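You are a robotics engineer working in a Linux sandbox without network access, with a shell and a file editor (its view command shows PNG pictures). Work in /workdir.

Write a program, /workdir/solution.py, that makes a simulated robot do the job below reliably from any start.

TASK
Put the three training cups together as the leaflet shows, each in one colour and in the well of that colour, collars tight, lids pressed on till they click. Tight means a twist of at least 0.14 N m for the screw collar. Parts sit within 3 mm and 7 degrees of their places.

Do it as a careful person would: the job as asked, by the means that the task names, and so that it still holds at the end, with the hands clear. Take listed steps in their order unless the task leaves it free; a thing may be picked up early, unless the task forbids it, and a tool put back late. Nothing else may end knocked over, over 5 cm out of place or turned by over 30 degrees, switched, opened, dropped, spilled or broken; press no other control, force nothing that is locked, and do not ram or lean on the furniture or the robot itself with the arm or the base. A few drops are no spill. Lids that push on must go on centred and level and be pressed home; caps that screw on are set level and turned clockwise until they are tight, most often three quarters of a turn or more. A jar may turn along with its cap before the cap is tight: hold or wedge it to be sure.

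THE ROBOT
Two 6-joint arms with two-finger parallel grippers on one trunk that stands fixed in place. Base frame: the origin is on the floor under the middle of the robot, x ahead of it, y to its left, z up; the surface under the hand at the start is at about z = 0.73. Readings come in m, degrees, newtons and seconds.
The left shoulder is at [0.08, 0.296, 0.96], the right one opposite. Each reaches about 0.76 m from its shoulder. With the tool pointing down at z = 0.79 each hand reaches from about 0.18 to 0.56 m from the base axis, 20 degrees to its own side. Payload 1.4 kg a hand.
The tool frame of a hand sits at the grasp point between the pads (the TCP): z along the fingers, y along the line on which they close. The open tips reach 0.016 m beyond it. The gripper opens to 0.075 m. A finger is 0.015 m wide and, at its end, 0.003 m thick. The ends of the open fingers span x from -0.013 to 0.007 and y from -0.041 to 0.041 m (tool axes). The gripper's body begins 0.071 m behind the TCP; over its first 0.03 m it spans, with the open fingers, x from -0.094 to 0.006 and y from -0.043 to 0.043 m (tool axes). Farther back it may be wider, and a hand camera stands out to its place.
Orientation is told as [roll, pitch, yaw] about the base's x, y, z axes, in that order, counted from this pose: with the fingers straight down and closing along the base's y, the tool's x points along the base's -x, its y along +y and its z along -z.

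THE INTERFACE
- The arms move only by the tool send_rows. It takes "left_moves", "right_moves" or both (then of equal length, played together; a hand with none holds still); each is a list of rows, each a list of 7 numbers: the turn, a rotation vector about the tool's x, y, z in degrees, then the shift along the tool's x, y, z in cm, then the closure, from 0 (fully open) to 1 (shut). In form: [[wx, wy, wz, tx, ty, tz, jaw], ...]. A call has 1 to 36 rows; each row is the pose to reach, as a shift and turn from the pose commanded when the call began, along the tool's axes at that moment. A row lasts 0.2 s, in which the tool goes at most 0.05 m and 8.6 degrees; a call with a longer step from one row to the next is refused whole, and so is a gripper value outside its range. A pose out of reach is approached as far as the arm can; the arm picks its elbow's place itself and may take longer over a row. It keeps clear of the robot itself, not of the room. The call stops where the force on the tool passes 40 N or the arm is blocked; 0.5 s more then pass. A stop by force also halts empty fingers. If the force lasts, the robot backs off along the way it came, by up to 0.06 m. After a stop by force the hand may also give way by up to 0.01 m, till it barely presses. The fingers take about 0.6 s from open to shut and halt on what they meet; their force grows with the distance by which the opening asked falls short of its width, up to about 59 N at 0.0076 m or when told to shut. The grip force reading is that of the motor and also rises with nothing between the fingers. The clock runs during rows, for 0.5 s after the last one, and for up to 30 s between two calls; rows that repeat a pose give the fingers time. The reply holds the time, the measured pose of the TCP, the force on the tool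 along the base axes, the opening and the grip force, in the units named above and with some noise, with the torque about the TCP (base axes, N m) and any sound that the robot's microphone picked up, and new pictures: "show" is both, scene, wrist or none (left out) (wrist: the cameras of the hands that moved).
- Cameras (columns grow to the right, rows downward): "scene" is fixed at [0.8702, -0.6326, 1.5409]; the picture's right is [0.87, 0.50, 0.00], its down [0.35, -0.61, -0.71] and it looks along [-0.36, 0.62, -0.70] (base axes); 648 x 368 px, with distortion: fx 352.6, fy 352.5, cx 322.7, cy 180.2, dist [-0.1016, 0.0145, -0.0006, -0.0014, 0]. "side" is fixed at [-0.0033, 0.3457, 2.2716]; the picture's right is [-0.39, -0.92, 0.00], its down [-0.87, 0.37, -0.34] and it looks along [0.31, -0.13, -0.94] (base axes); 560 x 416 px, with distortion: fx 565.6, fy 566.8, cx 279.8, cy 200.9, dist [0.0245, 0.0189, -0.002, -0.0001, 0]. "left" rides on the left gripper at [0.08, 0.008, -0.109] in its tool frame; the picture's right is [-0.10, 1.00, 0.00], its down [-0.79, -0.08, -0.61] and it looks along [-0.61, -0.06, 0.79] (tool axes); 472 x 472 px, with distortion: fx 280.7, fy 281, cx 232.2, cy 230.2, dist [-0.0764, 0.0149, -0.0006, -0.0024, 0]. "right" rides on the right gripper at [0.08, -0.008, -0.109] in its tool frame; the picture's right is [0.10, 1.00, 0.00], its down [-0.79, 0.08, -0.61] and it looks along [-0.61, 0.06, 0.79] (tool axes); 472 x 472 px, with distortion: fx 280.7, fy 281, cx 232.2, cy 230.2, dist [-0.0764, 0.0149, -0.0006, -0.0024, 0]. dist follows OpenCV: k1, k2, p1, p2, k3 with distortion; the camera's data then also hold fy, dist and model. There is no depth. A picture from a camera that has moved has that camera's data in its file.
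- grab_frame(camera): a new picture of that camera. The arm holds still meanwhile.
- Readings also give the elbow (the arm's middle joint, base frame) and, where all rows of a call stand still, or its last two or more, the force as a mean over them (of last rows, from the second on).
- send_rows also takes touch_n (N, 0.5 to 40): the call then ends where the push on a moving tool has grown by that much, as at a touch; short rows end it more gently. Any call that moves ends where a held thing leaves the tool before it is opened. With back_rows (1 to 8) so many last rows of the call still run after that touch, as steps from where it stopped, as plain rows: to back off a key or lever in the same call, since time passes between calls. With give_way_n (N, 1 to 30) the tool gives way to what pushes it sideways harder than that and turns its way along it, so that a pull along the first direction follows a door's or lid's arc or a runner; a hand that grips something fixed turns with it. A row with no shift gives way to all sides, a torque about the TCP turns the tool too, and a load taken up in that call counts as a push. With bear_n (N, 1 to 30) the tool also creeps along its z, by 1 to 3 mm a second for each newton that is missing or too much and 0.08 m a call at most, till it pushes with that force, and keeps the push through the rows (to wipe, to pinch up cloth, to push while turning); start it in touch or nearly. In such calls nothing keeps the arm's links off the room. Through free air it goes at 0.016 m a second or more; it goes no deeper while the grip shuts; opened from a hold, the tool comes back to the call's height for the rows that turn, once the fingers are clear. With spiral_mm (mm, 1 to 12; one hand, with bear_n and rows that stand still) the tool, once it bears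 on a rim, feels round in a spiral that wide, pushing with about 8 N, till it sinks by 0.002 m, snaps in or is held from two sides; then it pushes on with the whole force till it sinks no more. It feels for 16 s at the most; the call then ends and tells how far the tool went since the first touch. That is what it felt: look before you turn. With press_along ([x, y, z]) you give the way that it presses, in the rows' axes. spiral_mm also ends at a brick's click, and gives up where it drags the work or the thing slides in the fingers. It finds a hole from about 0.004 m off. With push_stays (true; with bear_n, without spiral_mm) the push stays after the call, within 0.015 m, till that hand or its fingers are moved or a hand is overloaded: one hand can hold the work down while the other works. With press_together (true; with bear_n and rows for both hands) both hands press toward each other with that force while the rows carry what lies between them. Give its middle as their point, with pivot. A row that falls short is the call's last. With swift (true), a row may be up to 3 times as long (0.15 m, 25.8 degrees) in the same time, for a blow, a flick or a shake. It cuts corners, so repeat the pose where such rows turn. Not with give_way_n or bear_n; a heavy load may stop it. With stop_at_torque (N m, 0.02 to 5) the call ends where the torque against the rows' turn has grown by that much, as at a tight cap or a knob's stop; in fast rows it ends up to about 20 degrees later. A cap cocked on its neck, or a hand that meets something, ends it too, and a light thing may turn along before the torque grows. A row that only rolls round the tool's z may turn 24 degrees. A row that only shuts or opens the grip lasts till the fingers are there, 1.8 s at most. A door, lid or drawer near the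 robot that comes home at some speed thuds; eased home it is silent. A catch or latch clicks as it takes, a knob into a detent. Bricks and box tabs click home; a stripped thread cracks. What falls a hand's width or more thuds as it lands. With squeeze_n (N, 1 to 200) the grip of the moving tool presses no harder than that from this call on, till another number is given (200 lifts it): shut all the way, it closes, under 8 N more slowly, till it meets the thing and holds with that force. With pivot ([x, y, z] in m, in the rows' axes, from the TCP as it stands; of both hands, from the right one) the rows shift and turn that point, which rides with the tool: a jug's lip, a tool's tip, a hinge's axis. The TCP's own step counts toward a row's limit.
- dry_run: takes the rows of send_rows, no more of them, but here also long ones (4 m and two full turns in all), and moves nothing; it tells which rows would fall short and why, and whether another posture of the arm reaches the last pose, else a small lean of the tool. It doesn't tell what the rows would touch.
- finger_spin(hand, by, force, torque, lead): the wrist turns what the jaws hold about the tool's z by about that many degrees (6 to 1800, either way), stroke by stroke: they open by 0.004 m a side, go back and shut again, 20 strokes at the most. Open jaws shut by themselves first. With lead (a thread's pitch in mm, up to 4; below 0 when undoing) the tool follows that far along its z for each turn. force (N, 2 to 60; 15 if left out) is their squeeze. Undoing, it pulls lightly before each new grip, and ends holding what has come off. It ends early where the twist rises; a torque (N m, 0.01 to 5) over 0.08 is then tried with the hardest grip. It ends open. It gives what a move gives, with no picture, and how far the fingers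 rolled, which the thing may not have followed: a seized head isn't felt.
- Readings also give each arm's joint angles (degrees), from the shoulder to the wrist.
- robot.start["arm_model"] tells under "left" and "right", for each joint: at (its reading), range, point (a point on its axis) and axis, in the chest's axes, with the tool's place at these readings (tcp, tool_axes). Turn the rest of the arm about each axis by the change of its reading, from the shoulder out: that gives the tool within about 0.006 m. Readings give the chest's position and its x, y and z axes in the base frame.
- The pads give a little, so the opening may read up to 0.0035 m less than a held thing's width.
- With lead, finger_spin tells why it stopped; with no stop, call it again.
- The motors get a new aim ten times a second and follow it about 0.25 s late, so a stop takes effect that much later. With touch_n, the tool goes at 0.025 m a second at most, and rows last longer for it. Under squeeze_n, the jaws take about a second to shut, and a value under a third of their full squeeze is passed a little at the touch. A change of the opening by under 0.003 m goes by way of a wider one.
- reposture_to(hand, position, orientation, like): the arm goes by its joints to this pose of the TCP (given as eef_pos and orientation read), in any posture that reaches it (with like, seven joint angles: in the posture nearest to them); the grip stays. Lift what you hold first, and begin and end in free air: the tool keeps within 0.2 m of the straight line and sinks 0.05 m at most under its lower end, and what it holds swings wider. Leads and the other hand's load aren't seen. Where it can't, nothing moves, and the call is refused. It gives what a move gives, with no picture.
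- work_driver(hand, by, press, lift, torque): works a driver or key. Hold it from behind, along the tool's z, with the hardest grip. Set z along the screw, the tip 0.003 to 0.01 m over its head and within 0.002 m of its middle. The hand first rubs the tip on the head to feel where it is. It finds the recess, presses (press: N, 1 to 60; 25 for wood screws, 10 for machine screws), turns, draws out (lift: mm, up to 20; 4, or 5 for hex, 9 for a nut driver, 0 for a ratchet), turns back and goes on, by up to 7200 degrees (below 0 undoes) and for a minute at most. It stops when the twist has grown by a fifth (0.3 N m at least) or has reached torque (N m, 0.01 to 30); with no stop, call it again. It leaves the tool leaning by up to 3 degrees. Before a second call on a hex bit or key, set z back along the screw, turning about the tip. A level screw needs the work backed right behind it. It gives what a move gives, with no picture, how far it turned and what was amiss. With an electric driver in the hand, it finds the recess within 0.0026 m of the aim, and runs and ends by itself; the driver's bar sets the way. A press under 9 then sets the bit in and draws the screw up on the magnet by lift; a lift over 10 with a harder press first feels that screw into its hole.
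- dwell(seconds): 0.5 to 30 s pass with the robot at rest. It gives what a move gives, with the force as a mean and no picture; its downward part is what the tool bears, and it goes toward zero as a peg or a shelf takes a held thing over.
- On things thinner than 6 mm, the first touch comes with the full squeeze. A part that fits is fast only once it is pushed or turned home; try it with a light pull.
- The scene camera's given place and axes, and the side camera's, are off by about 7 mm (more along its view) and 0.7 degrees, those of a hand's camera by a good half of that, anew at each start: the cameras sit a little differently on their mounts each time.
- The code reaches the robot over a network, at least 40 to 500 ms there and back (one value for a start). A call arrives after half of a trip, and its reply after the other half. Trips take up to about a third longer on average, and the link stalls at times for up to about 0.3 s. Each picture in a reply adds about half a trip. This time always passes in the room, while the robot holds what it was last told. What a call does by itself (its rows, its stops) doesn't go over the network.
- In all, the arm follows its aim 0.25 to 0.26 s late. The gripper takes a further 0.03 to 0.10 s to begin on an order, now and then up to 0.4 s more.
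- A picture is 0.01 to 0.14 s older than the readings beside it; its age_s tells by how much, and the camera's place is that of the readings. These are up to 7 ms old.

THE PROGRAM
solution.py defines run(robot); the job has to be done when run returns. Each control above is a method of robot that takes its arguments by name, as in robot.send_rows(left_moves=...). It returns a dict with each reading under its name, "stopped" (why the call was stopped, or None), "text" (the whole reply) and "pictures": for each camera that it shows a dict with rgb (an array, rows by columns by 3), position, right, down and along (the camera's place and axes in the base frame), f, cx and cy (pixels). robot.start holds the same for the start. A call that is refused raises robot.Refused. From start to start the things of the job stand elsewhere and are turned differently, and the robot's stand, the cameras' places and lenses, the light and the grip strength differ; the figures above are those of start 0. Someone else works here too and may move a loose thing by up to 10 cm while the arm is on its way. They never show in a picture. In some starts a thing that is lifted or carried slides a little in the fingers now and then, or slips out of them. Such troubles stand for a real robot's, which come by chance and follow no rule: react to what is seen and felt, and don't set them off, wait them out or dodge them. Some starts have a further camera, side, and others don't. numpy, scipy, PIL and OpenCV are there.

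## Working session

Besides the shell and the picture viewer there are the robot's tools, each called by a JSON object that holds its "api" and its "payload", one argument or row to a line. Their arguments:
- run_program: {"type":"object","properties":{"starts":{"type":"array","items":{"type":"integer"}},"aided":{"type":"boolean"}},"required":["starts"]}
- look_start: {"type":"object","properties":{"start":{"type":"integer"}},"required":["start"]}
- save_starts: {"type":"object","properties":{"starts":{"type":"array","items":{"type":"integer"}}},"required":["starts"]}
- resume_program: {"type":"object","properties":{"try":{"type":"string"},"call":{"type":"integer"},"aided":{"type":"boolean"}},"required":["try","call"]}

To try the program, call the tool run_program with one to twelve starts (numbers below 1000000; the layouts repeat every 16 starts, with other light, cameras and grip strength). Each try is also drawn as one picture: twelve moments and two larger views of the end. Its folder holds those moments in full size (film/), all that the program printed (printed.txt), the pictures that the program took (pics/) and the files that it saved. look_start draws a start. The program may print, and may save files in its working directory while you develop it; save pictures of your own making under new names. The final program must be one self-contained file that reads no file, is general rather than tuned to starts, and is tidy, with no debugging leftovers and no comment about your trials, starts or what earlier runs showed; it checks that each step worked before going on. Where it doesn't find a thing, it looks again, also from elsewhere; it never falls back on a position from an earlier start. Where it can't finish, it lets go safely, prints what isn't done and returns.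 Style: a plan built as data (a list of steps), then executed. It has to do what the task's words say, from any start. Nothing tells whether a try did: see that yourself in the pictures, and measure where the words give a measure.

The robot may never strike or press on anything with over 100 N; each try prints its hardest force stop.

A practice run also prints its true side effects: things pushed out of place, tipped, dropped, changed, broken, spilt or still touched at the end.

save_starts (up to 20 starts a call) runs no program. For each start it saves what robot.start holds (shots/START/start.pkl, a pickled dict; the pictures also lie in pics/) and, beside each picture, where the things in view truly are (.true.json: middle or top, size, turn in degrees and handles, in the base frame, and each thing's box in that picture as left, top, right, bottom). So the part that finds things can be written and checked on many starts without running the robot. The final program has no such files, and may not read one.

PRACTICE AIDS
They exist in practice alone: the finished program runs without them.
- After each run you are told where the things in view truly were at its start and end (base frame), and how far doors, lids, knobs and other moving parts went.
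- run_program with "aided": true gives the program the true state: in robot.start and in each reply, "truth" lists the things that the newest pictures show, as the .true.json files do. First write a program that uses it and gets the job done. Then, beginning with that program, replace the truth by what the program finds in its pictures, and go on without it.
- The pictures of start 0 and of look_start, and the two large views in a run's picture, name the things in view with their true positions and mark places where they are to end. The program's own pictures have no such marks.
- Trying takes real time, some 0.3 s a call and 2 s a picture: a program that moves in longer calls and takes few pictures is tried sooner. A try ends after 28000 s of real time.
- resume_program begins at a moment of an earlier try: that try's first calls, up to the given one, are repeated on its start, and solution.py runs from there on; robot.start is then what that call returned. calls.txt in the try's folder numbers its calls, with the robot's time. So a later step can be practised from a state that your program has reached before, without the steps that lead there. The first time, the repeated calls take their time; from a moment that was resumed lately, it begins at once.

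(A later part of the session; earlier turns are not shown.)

```bash
cd /workdir; ls; ls dev; wc -l dev/*.py; ls runs
```

```text
G.pkl
arm_start0_left.pkl
arm_start0_right.pkl
arm_start10_left.pkl
arm_start10_right.pkl
arm_start13_left.pkl
arm_start13_right.pkl
arm_start3_left.pkl
arm_start3_right.pkl
cams.pkl
dev
dt_004_start0_left.pkl
dt_004_start0_right.pkl
dt_004_start10_left.pkl
dt_004_start10_right.pkl
dt_004_start13_left.pkl
dt_004_start13_right.pkl
dt_004_start3_left.pkl
dt_004_start3_right.pkl
fing.pkl
kin0.py
lp.py
mont.py
pics
runs
shots
solution.py
sq.sh
start0
t1.py
t10.py
t11.py
t2.py
t3.py
t4.py
t5.py
t6.py
t7.py
t8.py
t9.py
tr.py
v
__pycache__
geo.py
k.py
vis0.py
x.py
y.py
   16 dev/geo.py
   40 dev/k.py
  145 dev/vis0.py
   28 dev/x.py
   83 dev/y.py
  312 total
002_start3
003_start0
004_start0
004_start10
004_start13
004_start3
005_start0
006_start0
007_start0
008_start0
009_start0
010_start0
011_start12
011_start9
012_start0
013_start0
014_start0
015_start0
016_start0
017_start0
018_start17
018_start20
018_start21
018_start23
018_start24
018_start25
018_start26
018_start28
018_start29
018_start30
```

```bash
cd /workdir; cat dev/k.py dev/x.py dev/y.py
```

```text
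import numpy as np, pickle, math
from scipy.spatial.transform import Rotation as Ro
R0=np.diag([-1.,1,-1])
def rv(v): return Ro.from_rotvec(v).as_matrix()
def vr(R): return Ro.from_matrix(R).as_rotvec()
def Rx(a): c,s=math.cos(a),math.sin(a); return np.array([[1,0,0],[0,c,-s],[0,s,c]])
def Ry(a): c,s=math.cos(a),math.sin(a); return np.array([[c,0,s],[0,1,0],[-s,0,c]])
def Rz(a): c,s=math.cos(a),math.sin(a); return np.array([[c,-s,0],[s,c,0],[0,0,1]])
D=math.pi/180
def T(R,p):
    M=np.eye(4);M[:3,:3]=R;M[:3,3]=p;return M
def inv(M): return T(M[:3,:3].T,-M[:3,:3].T@M[:3,3])
def tool(yaw,pitch,side=0): return Rz(yaw*D)@Ry(-pitch*D)@Rx(side*D)@R0
def readpose(r,h): return T(Ro.from_euler('xyz',r[h+'_orientation'],degrees=True).as_matrix()@R0,r[h+'_eef_pos'])
SG={'left':1,'right':-1}
LIM=np.array([[-148,148],[-88,118],[2,175],[-88,88],[2,178],[-118,118]])
LF=math.hypot(.245,.06);AF=math.atan2(.06,.245)
def fk(h,q,L=(0.074,0.1663,0.044)):
    s=SG[h];q=np.radians(q)
    R=Rz(-s*q[0]);p=np.array([.06,.3*s,.96])+R@[.02,0,0]
    R=R@Ry(q[1]);p=p+R@[0,0,.264]
    R=R@Ry(q[2]-math.pi/2);p=p+R@[.245,0,.06]
    R=R@Ry(q[3]-math.pi/2);p=p+R@[0,0,-L[0]]
    R=R@Rx(s*(q[4]-math.pi/2))@Rz(s*q[5]);p=p+R@[-L[2],0,-L[1]]
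    return T(R@R0,p)
def ik(h,M,L=(0.074,0.1663,0.044)):
    s=SG[h];R=M[:3,:3]@R0
    W=M[:3,3]-R@[-L[2],0,-L[1]]-[.06,.3*s,.96]
    a=math.atan2(W[1],W[0]);Q=Rz(-a)@R
    x=math.asin(-Q[1,2]);ph=math.atan2(Q[0,2],Q[2,2]);z=math.atan2(Q[1,0],Q[1,1])
    r=math.hypot(W[0],W[1])-.02+L[0]*math.sin(ph);u=W[2]+L[0]*math.cos(ph)
    d=math.hypot(r,u);c=(d*d-.264**2-LF**2)/(2*.264*LF)
    e=math.acos(max(-1,min(1,c)))
    q2=math.atan2(r,u)-math.atan2(LF*math.sin(e),.264+LF*math.cos(e))
    q3=e+AF
    q4=ph-q2-q3+math.pi
    return np.degrees([-s*a,q2,q3,q4,s*x+math.pi/2,s*z]),d
def ok(h,M,dmax=.505,m=3):
    q,d=ik(h,M)
    return d<dmax and (q>LIM[:,0]+m).all() and (q<LIM[:,1]-m).all()
from k import *
import time,os
class Log:
    def __init__(s,robot):
        s.r=robot;s.start=robot.start;s.L=[('start',{},s.strip(robot.start))];s.last=robot.start;s.Refused=robot.Refused
    def strip(s,r): return dict(r)
    def __getattr__(s,n):
        f=getattr(s.r,n)
        def g(**k):
            r=f(**k);s.L.append((n,k,s.strip(r)))
            if 'left_eef_pos' in r: s.last=r
            return r
        return g
    def save(s): pickle.dump(s.L,open('log.pkl','wb'))
class Arm:
    def __init__(s,rb,h):
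        s.rb=rb;s.h=h;s.cmd=readpose(rb.start,h);s.jaw=0
    def read(s): return readpose(s.rb.last,s.h)
    def rows(s,M,v=.03,w=6,jaw=None,hold=0):
        if jaw is not None:s.jaw=jaw
        Dl=inv(s.cmd)@M;r=vr(Dl[:3,:3])/D;t=Dl[:3,3]
        n=max(1,math.ceil(np.linalg.norm(r)/w),math.ceil(np.linalg.norm(t)/v))
        return [[*map(float,r*min(1,i/n)),*map(float,t*100*min(1,i/n)),s.jaw] for i in range(1,n+1+hold)]
    def go(s,M,v=.03,w=6,jaw=None,hold=0,**k):
        r=s.rb.send_rows(**{s.h+'_moves':s.rows(M,v,w,jaw,hold)},**k);s.cmd=M.copy();return r
    def err(s,M=None):
        M=s.cmd if M is None else M;X=s.read()
        return np.round((X-M)[:3,3]*1000,1),np.round(vr(X[:3,:3]@M[:3,:3].T)/D,2),np.round(ik(s.h,X)[0]-ik(s.h,M)[0],2)
from x import *
from vis0 import twist,app,unit
import re
def links(h,q):
    s=SG[h];q=np.radians(q);A=[];P=[]
    R=Rz(-s*q[0]);p=np.array([.06,.3*s,.96]);A.append([0,0,-s]);P.append(p);p=p+R@[.02,0,0]
    A.append(R[:,1]);P.append(p);R=R@Ry(q[1]);p=p+R@[0,0,.264]
    A.append(R[:,1]);P.append(p);R=R@Ry(q[2]-math.pi/2);p=p+R@[.245,0,.06]
    A.append(R[:,1]);P.append(p);R=R@Ry(q[3]-math.pi/2);p=p+R@[0,0,-.074]
    A.append(s*R[:,0]);P.append(p);R=R@Rx(s*(q[4]-math.pi/2));A.append(s*R[:,2]);P.append(p)
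    return np.array(A,float),np.array(P)
def model(h,X,x):
    q=ik(h,X)[0];A,P=links(h,q);dq=x[6:12].copy();com=X[:3,3]-X[:3,2]*.13
    tq=lambda j,p:np.cross(p-P[j],[0,0,-1])@A[j]
    dq[1]+=x[12]*(tq(1,P[2])*.6+tq(1,P[3])*.5+tq(1,com)*.5)/1.6;dq[2]+=x[13]*(tq(2,P[3])*.5+tq(2,com)*.5);dq[3]+=x[14]*tq(3,com);dq[4]+=x[15]*tq(4,com)
    E=np.eye(4)
    for j in range(6):
        R=rv(A[j]*dq[j]);E=E@T(R,P[j]-R@P[j])
    return T(np.eye(3),P[0])@twist(x[16:22])@T(np.eye(3),-P[0])@E@X@twist(x[:6])
def up(M,d): return T(np.eye(3),[0,0,d])@M
def fmt(a): return '['+' '.join('%.1f'%v for v in a)+']'
class CA(Arm):
    def __init__(s,rb,h,start,f):
        super().__init__(rb,h);s.f=f;s.x=pickle.load(open(f'/workdir/arm_start{start}_{h}.pkl','rb'))
        d=pickle.load(open(f'/workdir/shots/{start}/start.pkl','rb'));p=d['pictures'][h]
        U,_,Vt=np.linalg.svd(np.c_[p['right'],p['down'],p['along']]);C=inv(readpose(d,h))@T(U@Vt,p['position'])
        s.C=C@twist(pickle.load(open('/workdir/fing.pkl','rb'))[1][start,h])@inv(C)
        s.jaw=0 if rb.start[h+'_gripper_width']>.07 else 1
    def true(s,X=None): return model(s.h,s.read() if X is None else X,s.x)@s.C
    def need(s,M):
        X=M.copy()
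        for i in range(4): X=X@inv(s.true(X))@M
        return X
    def say(s,tag,r):
        h=s.h;X=s.true();ex=[l for l in r['text'].split('\n') if not re.match(r'(left_|right_|chest|time_s|(left|right) joints allow)',l)]
        print(len(s.rb.L)-1,tag,h[0],fmt(X[:3,3]*1000),'c-r',fmt((s.cmd-s.read())[:3,3]*1000),'F',fmt(r[h+'_contact_force']),'T',r[h+'_wrist_torque'],'w%.1f g%.0f'%(r[h+'_gripper_width']*1000,r[h+'_grip_force']),r['stopped'] or '',*ex,file=s.f,flush=True)
    def to(s,M,tag='',**k):
        r=s.go(s.need(M),**k)
        if tag or r['stopped']: s.say(tag,r)
        if r['stopped'] or 'out of reach' in r['text']: s.cmd=s.read()
        return r
    def send(s,Ms,**k):
        rows=[]
        for M in Ms:
            Dl=inv(s.cmd)@M;rows.append([*map(float,vr(Dl[:3,:3])/D),*map(float,Dl[:3,3]*100),s.jaw])
        r=s.rb.send_rows(**{s.h+'_moves':rows},**k);s.cmd=s.read() if r['stopped'] else Ms[-1].copy();return r
    def dither(s,n=12,a=1,**k):
        q=ik(s.h,s.cmd)[0];B=inv(fk(s.h,q))@s.cmd
        return s.send([fk(s.h,q+a*(-1)**i*(1-i/n)*np.array([.6,1.4,-1.2,1,.9,.8]))@B for i in range(n+1)],**k)
    def settle(s,M,tag='',tol=.001,**k):
        X=s.need(M);s.go(X);r=s.dither()
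        for i in range(4):
            e=X@inv(s.read())
            if np.linalg.norm((X-s.read())[:3,3])<tol: break
            Y=s.read();s.go(T(rv(.7*vr(X[:3,:3]@Y[:3,:3].T))@s.cmd[:3,:3],s.cmd[:3,3]+.7*(X-Y)[:3,3]));r=s.dither()
        s.say(tag+' settled%d'%i+fmt((s.true()-M)[:3,3]*1000),r)
    def rel(s,d,tag='',**k):
        r=s.go(T(np.eye(3),d)@s.cmd,**k)
        if tag or r['stopped']: s.say(tag,r)
        if r['stopped']: s.cmd=s.read()
        return r
    def grip(s,j,tag='',**k):
        r=s.go(s.cmd,jaw=j,hold=1,**k);s.say(tag,r);return r
    def see(s,name,near,cam=None):
        r=s.rb.grab_frame(camera=cam or s.h);c=[t for t in r['truth'] if name in t['name']];t=min(c,key=lambda t:np.linalg.norm(np.array(t['centre'])[:2]-near[:2]))
        print('   ',[(t['name'][-5:],t['centre'],t['yaw'],t['tilt']) for t in r['truth'] if np.linalg.norm(np.array(t['centre'])[:2]-near[:2])<.04],file=s.f,flush=True);return np.array(t['centre'])
KJ=np.array([80,80,80,10,5,5.])
def jac(h,X):
    A,P=links(h,ik(h,X)[0]);return np.c_[np.cross(A,X[:3,3]-P),A]
def loaded(h,X,F,Tq=(0,0,0)):
    q=ik(h,X)[0];return fk(h,q+np.degrees(jac(h,X)@np.r_[F,Tq]/KJ))@inv(fk(h,q))@X
def wrench(h,C,X):
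    return np.linalg.solve(jac(h,X),KJ*np.radians(ik(h,C)[0]-ik(h,X)[0]))
def lastcmd(h,chain):
    M=None
    for run,n in chain:
        L=pickle.load(open(f'/workdir/runs/{run}/log.pkl','rb'))
        if M is None: M=readpose(L[0][2],h)
        for name,k,r in L[1:n+1]:
            if name=='send_rows' and h+'_moves' in k:
                w=np.array(k[h+'_moves'][-1]);M=M@T(rv(w[:3]*D),w[3:6]/100)
                if r['stopped']: M=readpose(r,h)
    return M
```

```bash
cd /workdir; cat dev/vis0.py dev/geo.py; cat lp.py tr.py; cat solution.py
```

```text
from k import *
import cv2
MM=1e-3
def unit(v): return v/(np.linalg.norm(v,axis=-1,keepdims=True)+1e-12)
def app(M,X): return X@M[:3,:3].T+M[:3,3]
def twist(x): return T(rv(x[3:]),x[:3])
class Shape:
    def __init__(s,profile,handle=None,tube=0,closed=False):
        P=s.P=np.array(profile,float)*MM
        d=np.roll(P,-1,0)-P;s.N=unit(np.c_[d[:,1],-d[:,0]])
        s.grid=np.zeros((520,160),np.uint8)
        cv2.fillPoly(s.grid,[np.round((P+[0,.01])*4000*16).astype(np.int32)],1,shift=4)
        s.grid[:,0]=s.grid[:,1]
        ph=(np.arange(56)+.5)*2*np.pi/56;e=np.c_[np.cos(ph),np.sin(ph),0*ph];z=np.array([0,0,1.])
        X=[];A=[];B=[];Tn=[];K=[]
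        for i,(r,h) in enumerate(P):
            a,b=s.N[i-1],s.N[i]
            if r<1e-3: continue
            X.append(r*e+h*z);A.append(a[0]*e+a[1]*z);B.append(b[0]*e+b[1]*z);Tn.append(np.cross(z,e))
            K.append(np.tile([a[0]*b[1]-a[1]*b[0]>0,a@b<.5],(len(e),1)))
        s.X,s.A,s.B,s.Tn,K=map(np.concatenate,(X,A,B,Tn,K));s.convex,s.sharp=K.T
        S=[]
        for i in range(len(P)):
            n=int(np.linalg.norm(d[i])/.00297+.7)
            if abs(s.N[i,0])>.2 and P[i,0]+d[i,0]/2>1e-3 and s.N[i,0]>0:
                S+=[[*(P[i]+d[i]*(k+.5)/n),*s.N[i],g] for k in range(n) for g in (1,-1)]
        s.S=np.array(S);s.tube=tube*MM;s.H=np.zeros((0,3));s.Ht=np.zeros((0,3))
        if handle is not None:
            Hh=np.array(handle,float)*MM;H=[];Ht=[]
            for g in (1,-1):
                for a,b in zip(Hh,Hh[1:]):
                    n=int(np.linalg.norm(b-a)/.00297+.7)
                    for k in range(n):
                        p=a+(b-a)*(k+.5)/n;H.append([0,g*p[0],p[1]]);Ht.append([0,g*(b-a)[0],(b-a)[1]])
            s.H=np.array(H);s.Ht=unit(np.array(Ht))
            s.hg=np.full((200,160),255,np.uint8)
            cv2.polylines(s.hg,[np.round((Hh+[0,.08])*2000).astype(np.int32)],False,0)
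            s.hg=cv2.distanceTransform(s.hg,cv2.DIST_L2,5)/2000
        al=np.r_[s.X,s.H];s.c=np.array([0,0,(al[:,2].max()+al[:,2].min())/2]);s.rad=np.linalg.norm(al-s.c,axis=1).max()+s.tube
    def inside(s,X):
        r=np.minimum((np.hypot(X[...,0],X[...,1])*4000+.5).astype(int),159);z=np.clip(((X[...,2]+.01)*4000+.5).astype(int),0,519)
        o=s.grid[z,r]>0
        if s.tube:
            d=s.hg[np.clip(((X[...,2]+.08)*2000+.5).astype(int),0,199),np.minimum((np.abs(X[...,1])*2000+.5).astype(int),159)]
            o|=d*d+X[...,0]**2<(s.tube-.0004)**2
        return o
    def cand(s,C):
        V=C-s.X;fa=(V*s.A).sum(1)>0;fb=(V*s.B).sum(1)>0
        sil=s.convex&(fa!=fb);v1=sil|(s.sharp&fa&fb)
        r,h,nr,nz,g=s.S.T
        c=(r-nz*(C[2]-h)/nr)/max(math.hypot(C[0],C[1]),1e-6)
        ph=math.atan2(C[1],C[0])+g*np.arccos(np.clip(c,-1,1));co,si=np.cos(ph),np.sin(ph)
        X2=np.c_[r*co,r*si,h];N2=np.c_[nr*co,nr*si,nz];T2=np.c_[-nz*co,-nz*si,nr]
        n=unit(np.cross(s.Ht,C-s.H))
        X=np.r_[s.X,X2,s.H+s.tube*n,s.H-s.tube*n];N=np.r_[unit(s.A+s.B),N2,n,-n];Tn=np.r_[s.Tn,T2,s.Ht,s.Ht]
        k=np.ones(len(X)-len(s.X),bool)
        return X,Tn,N,np.r_[v1,np.abs(c)<1,np.ones(2*len(n),bool)],np.r_[sil,k]
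class Holder:
    def __init__(s,well=27.5,depth=17,disc=21,dot=6,dx=35,top=27,hw=42,hl=145,cr=15,pitch=100):
        s.w,s.d,s.top,s.hw,s.hl,s.cr,s.pitch=[v*MM for v in (well,depth,top,hw,hl,cr,pitch)]
        X=[];N=[];Tn=[];K=[]
        def circle(x,y,z,r,n,k,g=1):
            ph=(np.arange(n)+.5)*2*np.pi/n;e=np.c_[np.cos(ph),np.sin(ph),0*ph]
            X.append(r*e*MM+np.array([x,y,z])*MM);N.append(g*e);Tn.append(np.cross([0,0,1],e));K.extend([k]*n)
        for i in range(3):
            y=pitch*(1-i)
            circle(0,y,top,well,48,3,-1);circle(0,y,top-depth+.1,disc,40,i);circle(-dx,y,top+.1,dot,16,i)
        for g in (1,-1):
            y=np.linspace(-hl+cr,hl-cr,50);X.append(np.c_[0*y+g*hw,y,0*y+top]*MM);N.append(np.tile([g,0,0],(50,1)));Tn.append(np.tile([0,1,0],(50,1)));K.extend([4]*50)
            x=np.linspace(-hw+cr,hw-cr,12);X.append(np.c_[x,0*x+g*hl,0*x+top]*MM);N.append(np.tile([0,g,0],(12,1)));Tn.append(np.tile([1,0,0],(12,1)));K.extend([4]*12)
        s.X,s.N,s.Tn=map(np.concatenate,(X,N,Tn));s.K=np.array(K);s.c=np.array([0,0,.0135]);s.rad=.152
    def inside(s,X):
        x,y,z=X[...,0],X[...,1],X[...,2]
        yy=y-np.clip(np.round(y/s.pitch),-1,1)*s.pitch
        return (np.abs(x)<s.hw)&(np.abs(y)<s.hl)&(z>0)&(z<s.top)&~((x*x+yy*yy<s.w**2)&(z>s.top-s.d))
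    def cand(s,C):
        o=np.ones(len(s.X),bool);return s.X,s.Tn,s.N,o,s.K<3
def hits(shape,O,V,far=1.):
    b=((shape.c-O)*V).sum(1);q=shape.rad**2-((shape.c-O)**2).sum(1)+b*b
    h=np.sqrt(np.maximum(q,0));t0=np.maximum(b-h,.0008);t1=np.minimum(b+h,far)
    m=(q>0)&(t1>t0);o=np.zeros(len(O),bool)
    if m.any():
        t=t0[m,None]+(t1-t0)[m,None]*np.linspace(0,1,64)**1.3
        o[m]=shape.inside(O[m,None]+t[...,None]*V[m,None]).any(1)
    return o
def sg(x): return 1/(1+np.exp(-np.clip(x,-30,30)))
class View:
    def __init__(s,p):
        s.rgb=p['rgb'].astype(np.float32);s.h,s.w=s.rgb.shape[:2]
        s.K=np.array([[p['f'],0,p['cx']],[0,p.get('fy',p['f']),p['cy']],[0,0,1]]);s.dist=np.array(p.get('dist',np.zeros(5)),float)
        U,_,Vt=np.linalg.svd(np.c_[p['right'],p['down'],p['along']]);s.nom=T(U@Vt,p['position']);s.M=s.nom.copy();s.f=p['f']
        R,G,B=cv2.GaussianBlur(s.rgb,(0,0),.6).transpose(2,0,1)
        s.cls=np.dstack([sg(((np.minimum(G,B*1.15)-R)/(np.maximum(G,B)+20)-.28)/.04),
            sg(((G-B)/(G+20)-.52)/.04)*sg((G/(R+1)-.6)/.02)*sg((R-G)/6),
            sg(((B-G)/(R+20)-.02)/.015)*sg(((R-G)/(R+20)-.15)/.03),
            sg((.2-(R-B)/(R+10))/.03)*sg((G-110)/10)]).astype(np.float32)
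        s.block=np.zeros((s.h,s.w),np.uint8)
    def px(s,Xc):
        z=np.maximum(Xc[:,2],1e-3);x=np.clip(Xc[:,0]/z,-1.6,1.6);y=np.clip(Xc[:,1]/z,-1.6,1.6);k1,k2,p1,p2,k3=s.dist;r=x*x+y*y;g=1+r*(k1+r*(k2+r*k3))
        return np.c_[s.K[0,0]*(x*g+2*p1*x*y+p2*(r+2*x*x))+s.K[0,2],s.K[1,1]*(y*g+p1*(r+2*y*y)+2*p2*x*y)+s.K[1,2]]
    def rays(s,U):
        u=cv2.undistortPointsIter(np.asarray(U,float).reshape(-1,1,2),s.K,s.dist,None,None,(3,20,1e-7)).reshape(-1,2)
        return np.c_[u,np.ones(len(u))]
def contour(v,shape,M,others=()):
    Mc=inv(v.M)@M;C=inv(Mc)[:3,3]
    X,Tn,N,ok_,sil=shape.cand(C);i=np.flatnonzero(ok_)
    Xc=app(Mc,X[i]);U=v.px(Xc)
    m=(Xc[:,2]>.03)&(U>3).all(1)&(U[:,0]<v.w-4)&(U[:,1]<v.h-4)
    m[m]=v.block[U[m,1].astype(int),U[m,0].astype(int)]==0
    i=i[m];X,Tn,N,sil,U=X[i],Tn[i],N[i],sil[i],U[m]
    V=unit(C-X);o=unit(np.cross(Tn,V));o*=np.sign((o*N).sum(1))[:,None]
    m=~hits(shape,X+.0005*o+.0003*N+.0005*V,V)
    for sh,Mo in others:
        Q=inv(Mo)@M
        for k in (-.001,.001): m[m]&=~hits(sh,app(Q,X[m]+k*o[m]),V[m]@Q[:3,:3].T,np.linalg.norm(C))
    i,X,Tn,o,sil,U,V=[a[m] for a in (i,X,Tn,o,sil,U,V)]
    if not isinstance(shape,Holder): sil=sil&~hits(shape,X+.0012*o,-V)
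    t=unit(v.px(app(Mc,X+Tn*1e-4))-U);n=np.c_[t[:,1],-t[:,0]];n*=np.sign((n*(v.px(app(Mc,X+o*1e-4))-U)).sum(1))[:,None]
    return i,X,U,n,sil
def sample(im,P): return cv2.remap(im,P[...,0].astype(np.float32),P[...,1].astype(np.float32),cv2.INTER_LINEAR,borderMode=cv2.BORDER_REPLICATE)
def edges(v,shape,M,col,k,others=()):
    i,X,U,n,sil=contour(v,shape,M,others)
    if len(i)<6: return None
    s=np.arange(-k-2,k+2.01,.5);P=U[:,None]+s[:,None]*n[:,None];t=np.c_[n[:,1],-n[:,0]][:,None]
    c=(sample(v.rgb,P)+sample(v.rgb,P+t)+sample(v.rgb,P-t))/3
    d=c[:,2:]-c[:,:-2];d=d-.45*d.mean(2,keepdims=True);g=np.linalg.norm(d,axis=2);g=g[:,2:-2]+.5*(g[:,1:-3]+g[:,3:-1]);g/=2
    F=sample(v.cls,P);cc=np.minimum(shape.K[i],3) if isinstance(shape,Holder) else np.full(len(i),col)
    F=F[np.arange(len(i)),:,cc];fi,fo=F[:,:-8],F[:,8:];gm=g[:,1:-1]
    w=np.where(sil[:,None],np.clip(fi-fo,0,1)+.1*(col==3),np.minimum(fi,fo))
    if isinstance(shape,Holder): w[~sil]=1
    peak=(gm>=g[:,:-2])&(gm>g[:,2:])
    sc=np.sqrt(gm)*w*peak*np.exp(-.5*(s[4:-4]/k)**2);j=sc.argmax(1);r=np.arange(len(i))
    a,b,cg=g[r,j],g[r,j+1],g[r,j+2];off=s[4:-4][j]+.5*np.clip(.5*(a-cg)/np.minimum(a-2*b+cg,-1e-6),-.5,.5)
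    W=np.minimum(w[r,j]*1.5,1)*b*b/(b*b+36)*peak[r,j]*np.where(sil,1,.5)
    E=U+off[:,None]*n;e=v.rays(E);tt=unit(v.rays(E+t[:,0])-e);nn=np.c_[-tt[:,1],tt[:,0]]
    return dict(i=i,X=X,e=e[:,:2],n=nn*v.f,w=W,off=off,U=U,E=E,sil=sil)
def resid(o,Mc,X=None):
    Y=app(Mc,o['X'] if X is None else X);u=Y[:,:2]/Y[:,2:];r=((u-o['e'])*o['n']).sum(1)
    g=np.c_[o['n'],-(u*o['n']).sum(1)]/Y[:,2:]
    return r,np.c_[g,np.cross(Y,g)]
def draw(v,obs,sc=2):
    im=cv2.resize(v.rgb.astype(np.uint8)[...,::-1],None,fx=sc,fy=sc,interpolation=cv2.INTER_CUBIC)
    for o in obs:
        for u,s in zip(o['U'],o['sil']): cv2.circle(im,tuple(np.round(((u+.5)*sc-.5)*8).astype(int)),6,(255,0,0) if s else (0,255,0),-1,cv2.LINE_AA,3)
    return im
from vis0 import *
G0=dict(cup=dict(rb=26,zs=78,rn=21.5,h=98,ri=19,cb=2.,zs2=79.),ring=dict(ro=28.5,ri=22.5,t=5,y0=30,z0=2,y1=46,z1=0,y2=52,z2=-12,y3=52,z3=-35,y4=46,z4=-51,tube=4),
 collar=dict(r=26.5,zs=17,r2=22,h=25,ri=12.5),lid=dict(r=25,h=35,c=9,r0=25),spout=dict(r=21,z0=0.5,z1=3,rb=12,zb=13,rn=6.5,zn=21,h=38,rt=6.),
 holder=dict(well=27.5,depth=17,disc=21,dot=6,dx=35,top=27,hw=42,hl=145,pitch=100),peg=dict(r=26,zs=55,rn=21,h=62))
def mk(k,g):
    class o: pass
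    o.__dict__;p=type('p',(),g)
    if k=='cup': return Shape([(0,0),(p.rb-p.cb,0),(p.rb,p.cb),(p.rb,p.zs),(p.rn,p.zs2),(p.rn,p.h),(p.ri,p.h),(p.ri,3),(0,3)])
    if k=='ring': return Shape([(p.ri,0),(p.ro,0),(p.ro,p.t),(p.ri,p.t)],[(p.y0,p.z0),(p.y1,p.z1),(p.y2,p.z2),(p.y3,p.z3),(p.y4,p.z4)],p.tube)
    if k=='collar': return Shape([(22,0),(p.r,0),(p.r,p.zs),(p.r2,p.zs),(p.r2,p.h),(p.ri,p.h),(p.ri,p.zs),(22,p.zs-.5)])
    if k=='lid': return Shape([(0,0),(p.r0,0)]+[(p.r-p.c+p.c*math.cos(a),p.h-p.c+p.c*math.sin(a)) for a in np.linspace(0,np.pi/2,5)]+[(0,p.h)])
    if k=='spout': return Shape([(0,0),(16,0),(16,p.z0),(p.r,p.z0),(p.r,p.z1),(p.rb,p.z1),(p.rb,p.zb),(p.rn,p.zn),(p.rt,p.h-3),(p.rt-3,p.h),(0,p.h)])
    if k=='peg': return Shape([(0,0),(p.r,0),(p.r,p.zs),(p.rn,p.zs),(p.rn,p.h),(0,p.h)])
    return Holder(**g)
KIND={'training cup':'cup','handle ring':'ring','drinking spout':'spout','screw collar':'collar','cup lid':'lid','cup holder':'holder'}
MID={'cup':.049,'ring':-.0245,'spout':.019,'collar':.0125,'lid':.0175,'holder':.0135}
import sys,pickle,glob,numpy as np,cv2
from mont import mont
def load(run):
    d=glob.glob(f'runs/{run}*')[0] if '/' not in run else run
    return pickle.load(open(d+'/log.pkl','rb'))
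def pics(L,cam=None):
    return [(i,c,p) for i,(n,k,r) in enumerate(L) for c,p in r.get('pictures',{}).items() if cam is None or c in cam]
if __name__=='__main__':
    # lp.py run cams calls cols scale [crop x0,y0,x1,y1]
    L=load(sys.argv[1]);P=pics(L,sys.argv[2].split(','))
    a=sys.argv[3]
    if '-' in a: lo,hi=map(int,a.split('-'));P=[p for p in P if lo<=p[0]<=hi]
    elif a!='all': P=[p for p in P if p[0] in map(int,a.split(','))]
    b=list(map(int,sys.argv[6].split(','))) if len(sys.argv)>6 else [0,0,999,999]
    import os
    if os.path.exists('v/a.png'): os.remove('v/a.png')
    mont([np.ascontiguousarray(p['rgb'][b[1]:b[3],b[0]:b[2],::-1]) for _,_,p in P],'v/a.png',int(sys.argv[4]),float(sys.argv[5]),labels=[f'{i}{c[0:2]}' for i,c,_ in P])
import json,glob,pickle
def truth(s):
    T={}
    for f in glob.glob(f'shots/{s}/pics/*.true.json'):
        for t in json.load(open(f))['things']:
            T[(t['name'],tuple(t['centre']))]=t
    return sorted(T.values(),key=lambda t:t['name'])
if __name__=='__main__':
  for s in range(16):
    d=pickle.load(open(f'shots/{s}/start.pkl','rb'))
    print('==',s,d['left_eef_pos'],d['right_eef_pos'],d['chest position'],d['chest axes'][0],[c for c in ('scene','side') if c in d or c in d.get('pictures',{})], d['pictures']['scene']['position'])
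    l={}
    for t in truth(s):
        l.setdefault(t['name'],[]).append('(%.3f %.3f %.3f y%d t%d)'%(*t['centre'],t['yaw'],t['tilt']))
    for k,v in l.items(): print('  ',k[:14].ljust(14),*v)
import sys,os
sys.path.insert(0,'/workdir/dev')
from y import *
SURVEY=[(-8,.33,.97,10,0),(25,.33,.97,10,-25),(22,.49,.93,27,10),(-8,.50,.93,27,-20),(-36,.52,.93,30,15),(-42,.36,.97,12,25)]
def run(robot):
    rb=Log(robot);T_={}
    def note(r):
        for t in r.get('truth',[]): T_[t['name'],round(t['centre'][0],2),round(t['centre'][1],2)]=t
    note(robot.start)
    def jgo(a,M,**k):
        q0=ik(a.h,a.cmd)[0];q1=ik(a.h,M)[0];n=int(np.abs(q1-q0).sum()/7)+2
        for lo in range(0,n,36):
            Ms=[fk(a.h,q0+(q1-q0)*(i+1)/n) for i in range(lo,min(n,lo+36))];rows=[]
            for X in Ms:
                Dl=inv(a.cmd)@X;rows.append([*map(float,vr(Dl[:3,:3])/D),*map(float,Dl[:3,3]*100),0])
            r=rb.send_rows(**{a.h+'_moves':rows},**(k if lo+36>=n else {}));a.cmd=a.read() if r['stopped'] else Ms[-1]
        note(r)
    def polar(h,az,r,z,p,w): g=SG[h];return T(tool(g*(az+w),p),[.06+r*math.cos(az*D),g*(.3+r*math.sin(az*D)),z])
    try:
        A={h:Arm(rb,h) for h in SG}
        for h in SG: jgo(A[h],polar(h,25,.33,.97,10,0))
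        for h in SG:
            for v in SURVEY: jgo(A[h],polar(h,*v),show='wrist')
            jgo(A[h],polar(h,25,.33,.97,10,0))
        for h in SG:
            for t in sorted(T_.values(),key=lambda t:t['centre'][1]):
                c=t['centre']
                if (c[1]>0)!=(h=='left') or 'holder' in t['name']: continue
                a=math.degrees(math.atan2(c[1]-.3*SG[h],c[0]-.06))
                for p in range(10,70,3):
                    M=T(tool(a,p),[c[0],c[1],max(t['foot_top_z'][1]+.05,.83)])@T(np.eye(3),[0,0,-.01])
                    if ok(h,M,.5): break
                Mh=T(M[:3,:3],[*(M[:2,3]-.04*np.array([math.cos(a*D),math.sin(a*D)])),.92])
                jgo(A[h],Mh);jgo(A[h],M,show='wrist');jgo(A[h],Mh)
            jgo(A[h],polar(h,25,.33,.97,10,0))
    finally: rb.save()
```

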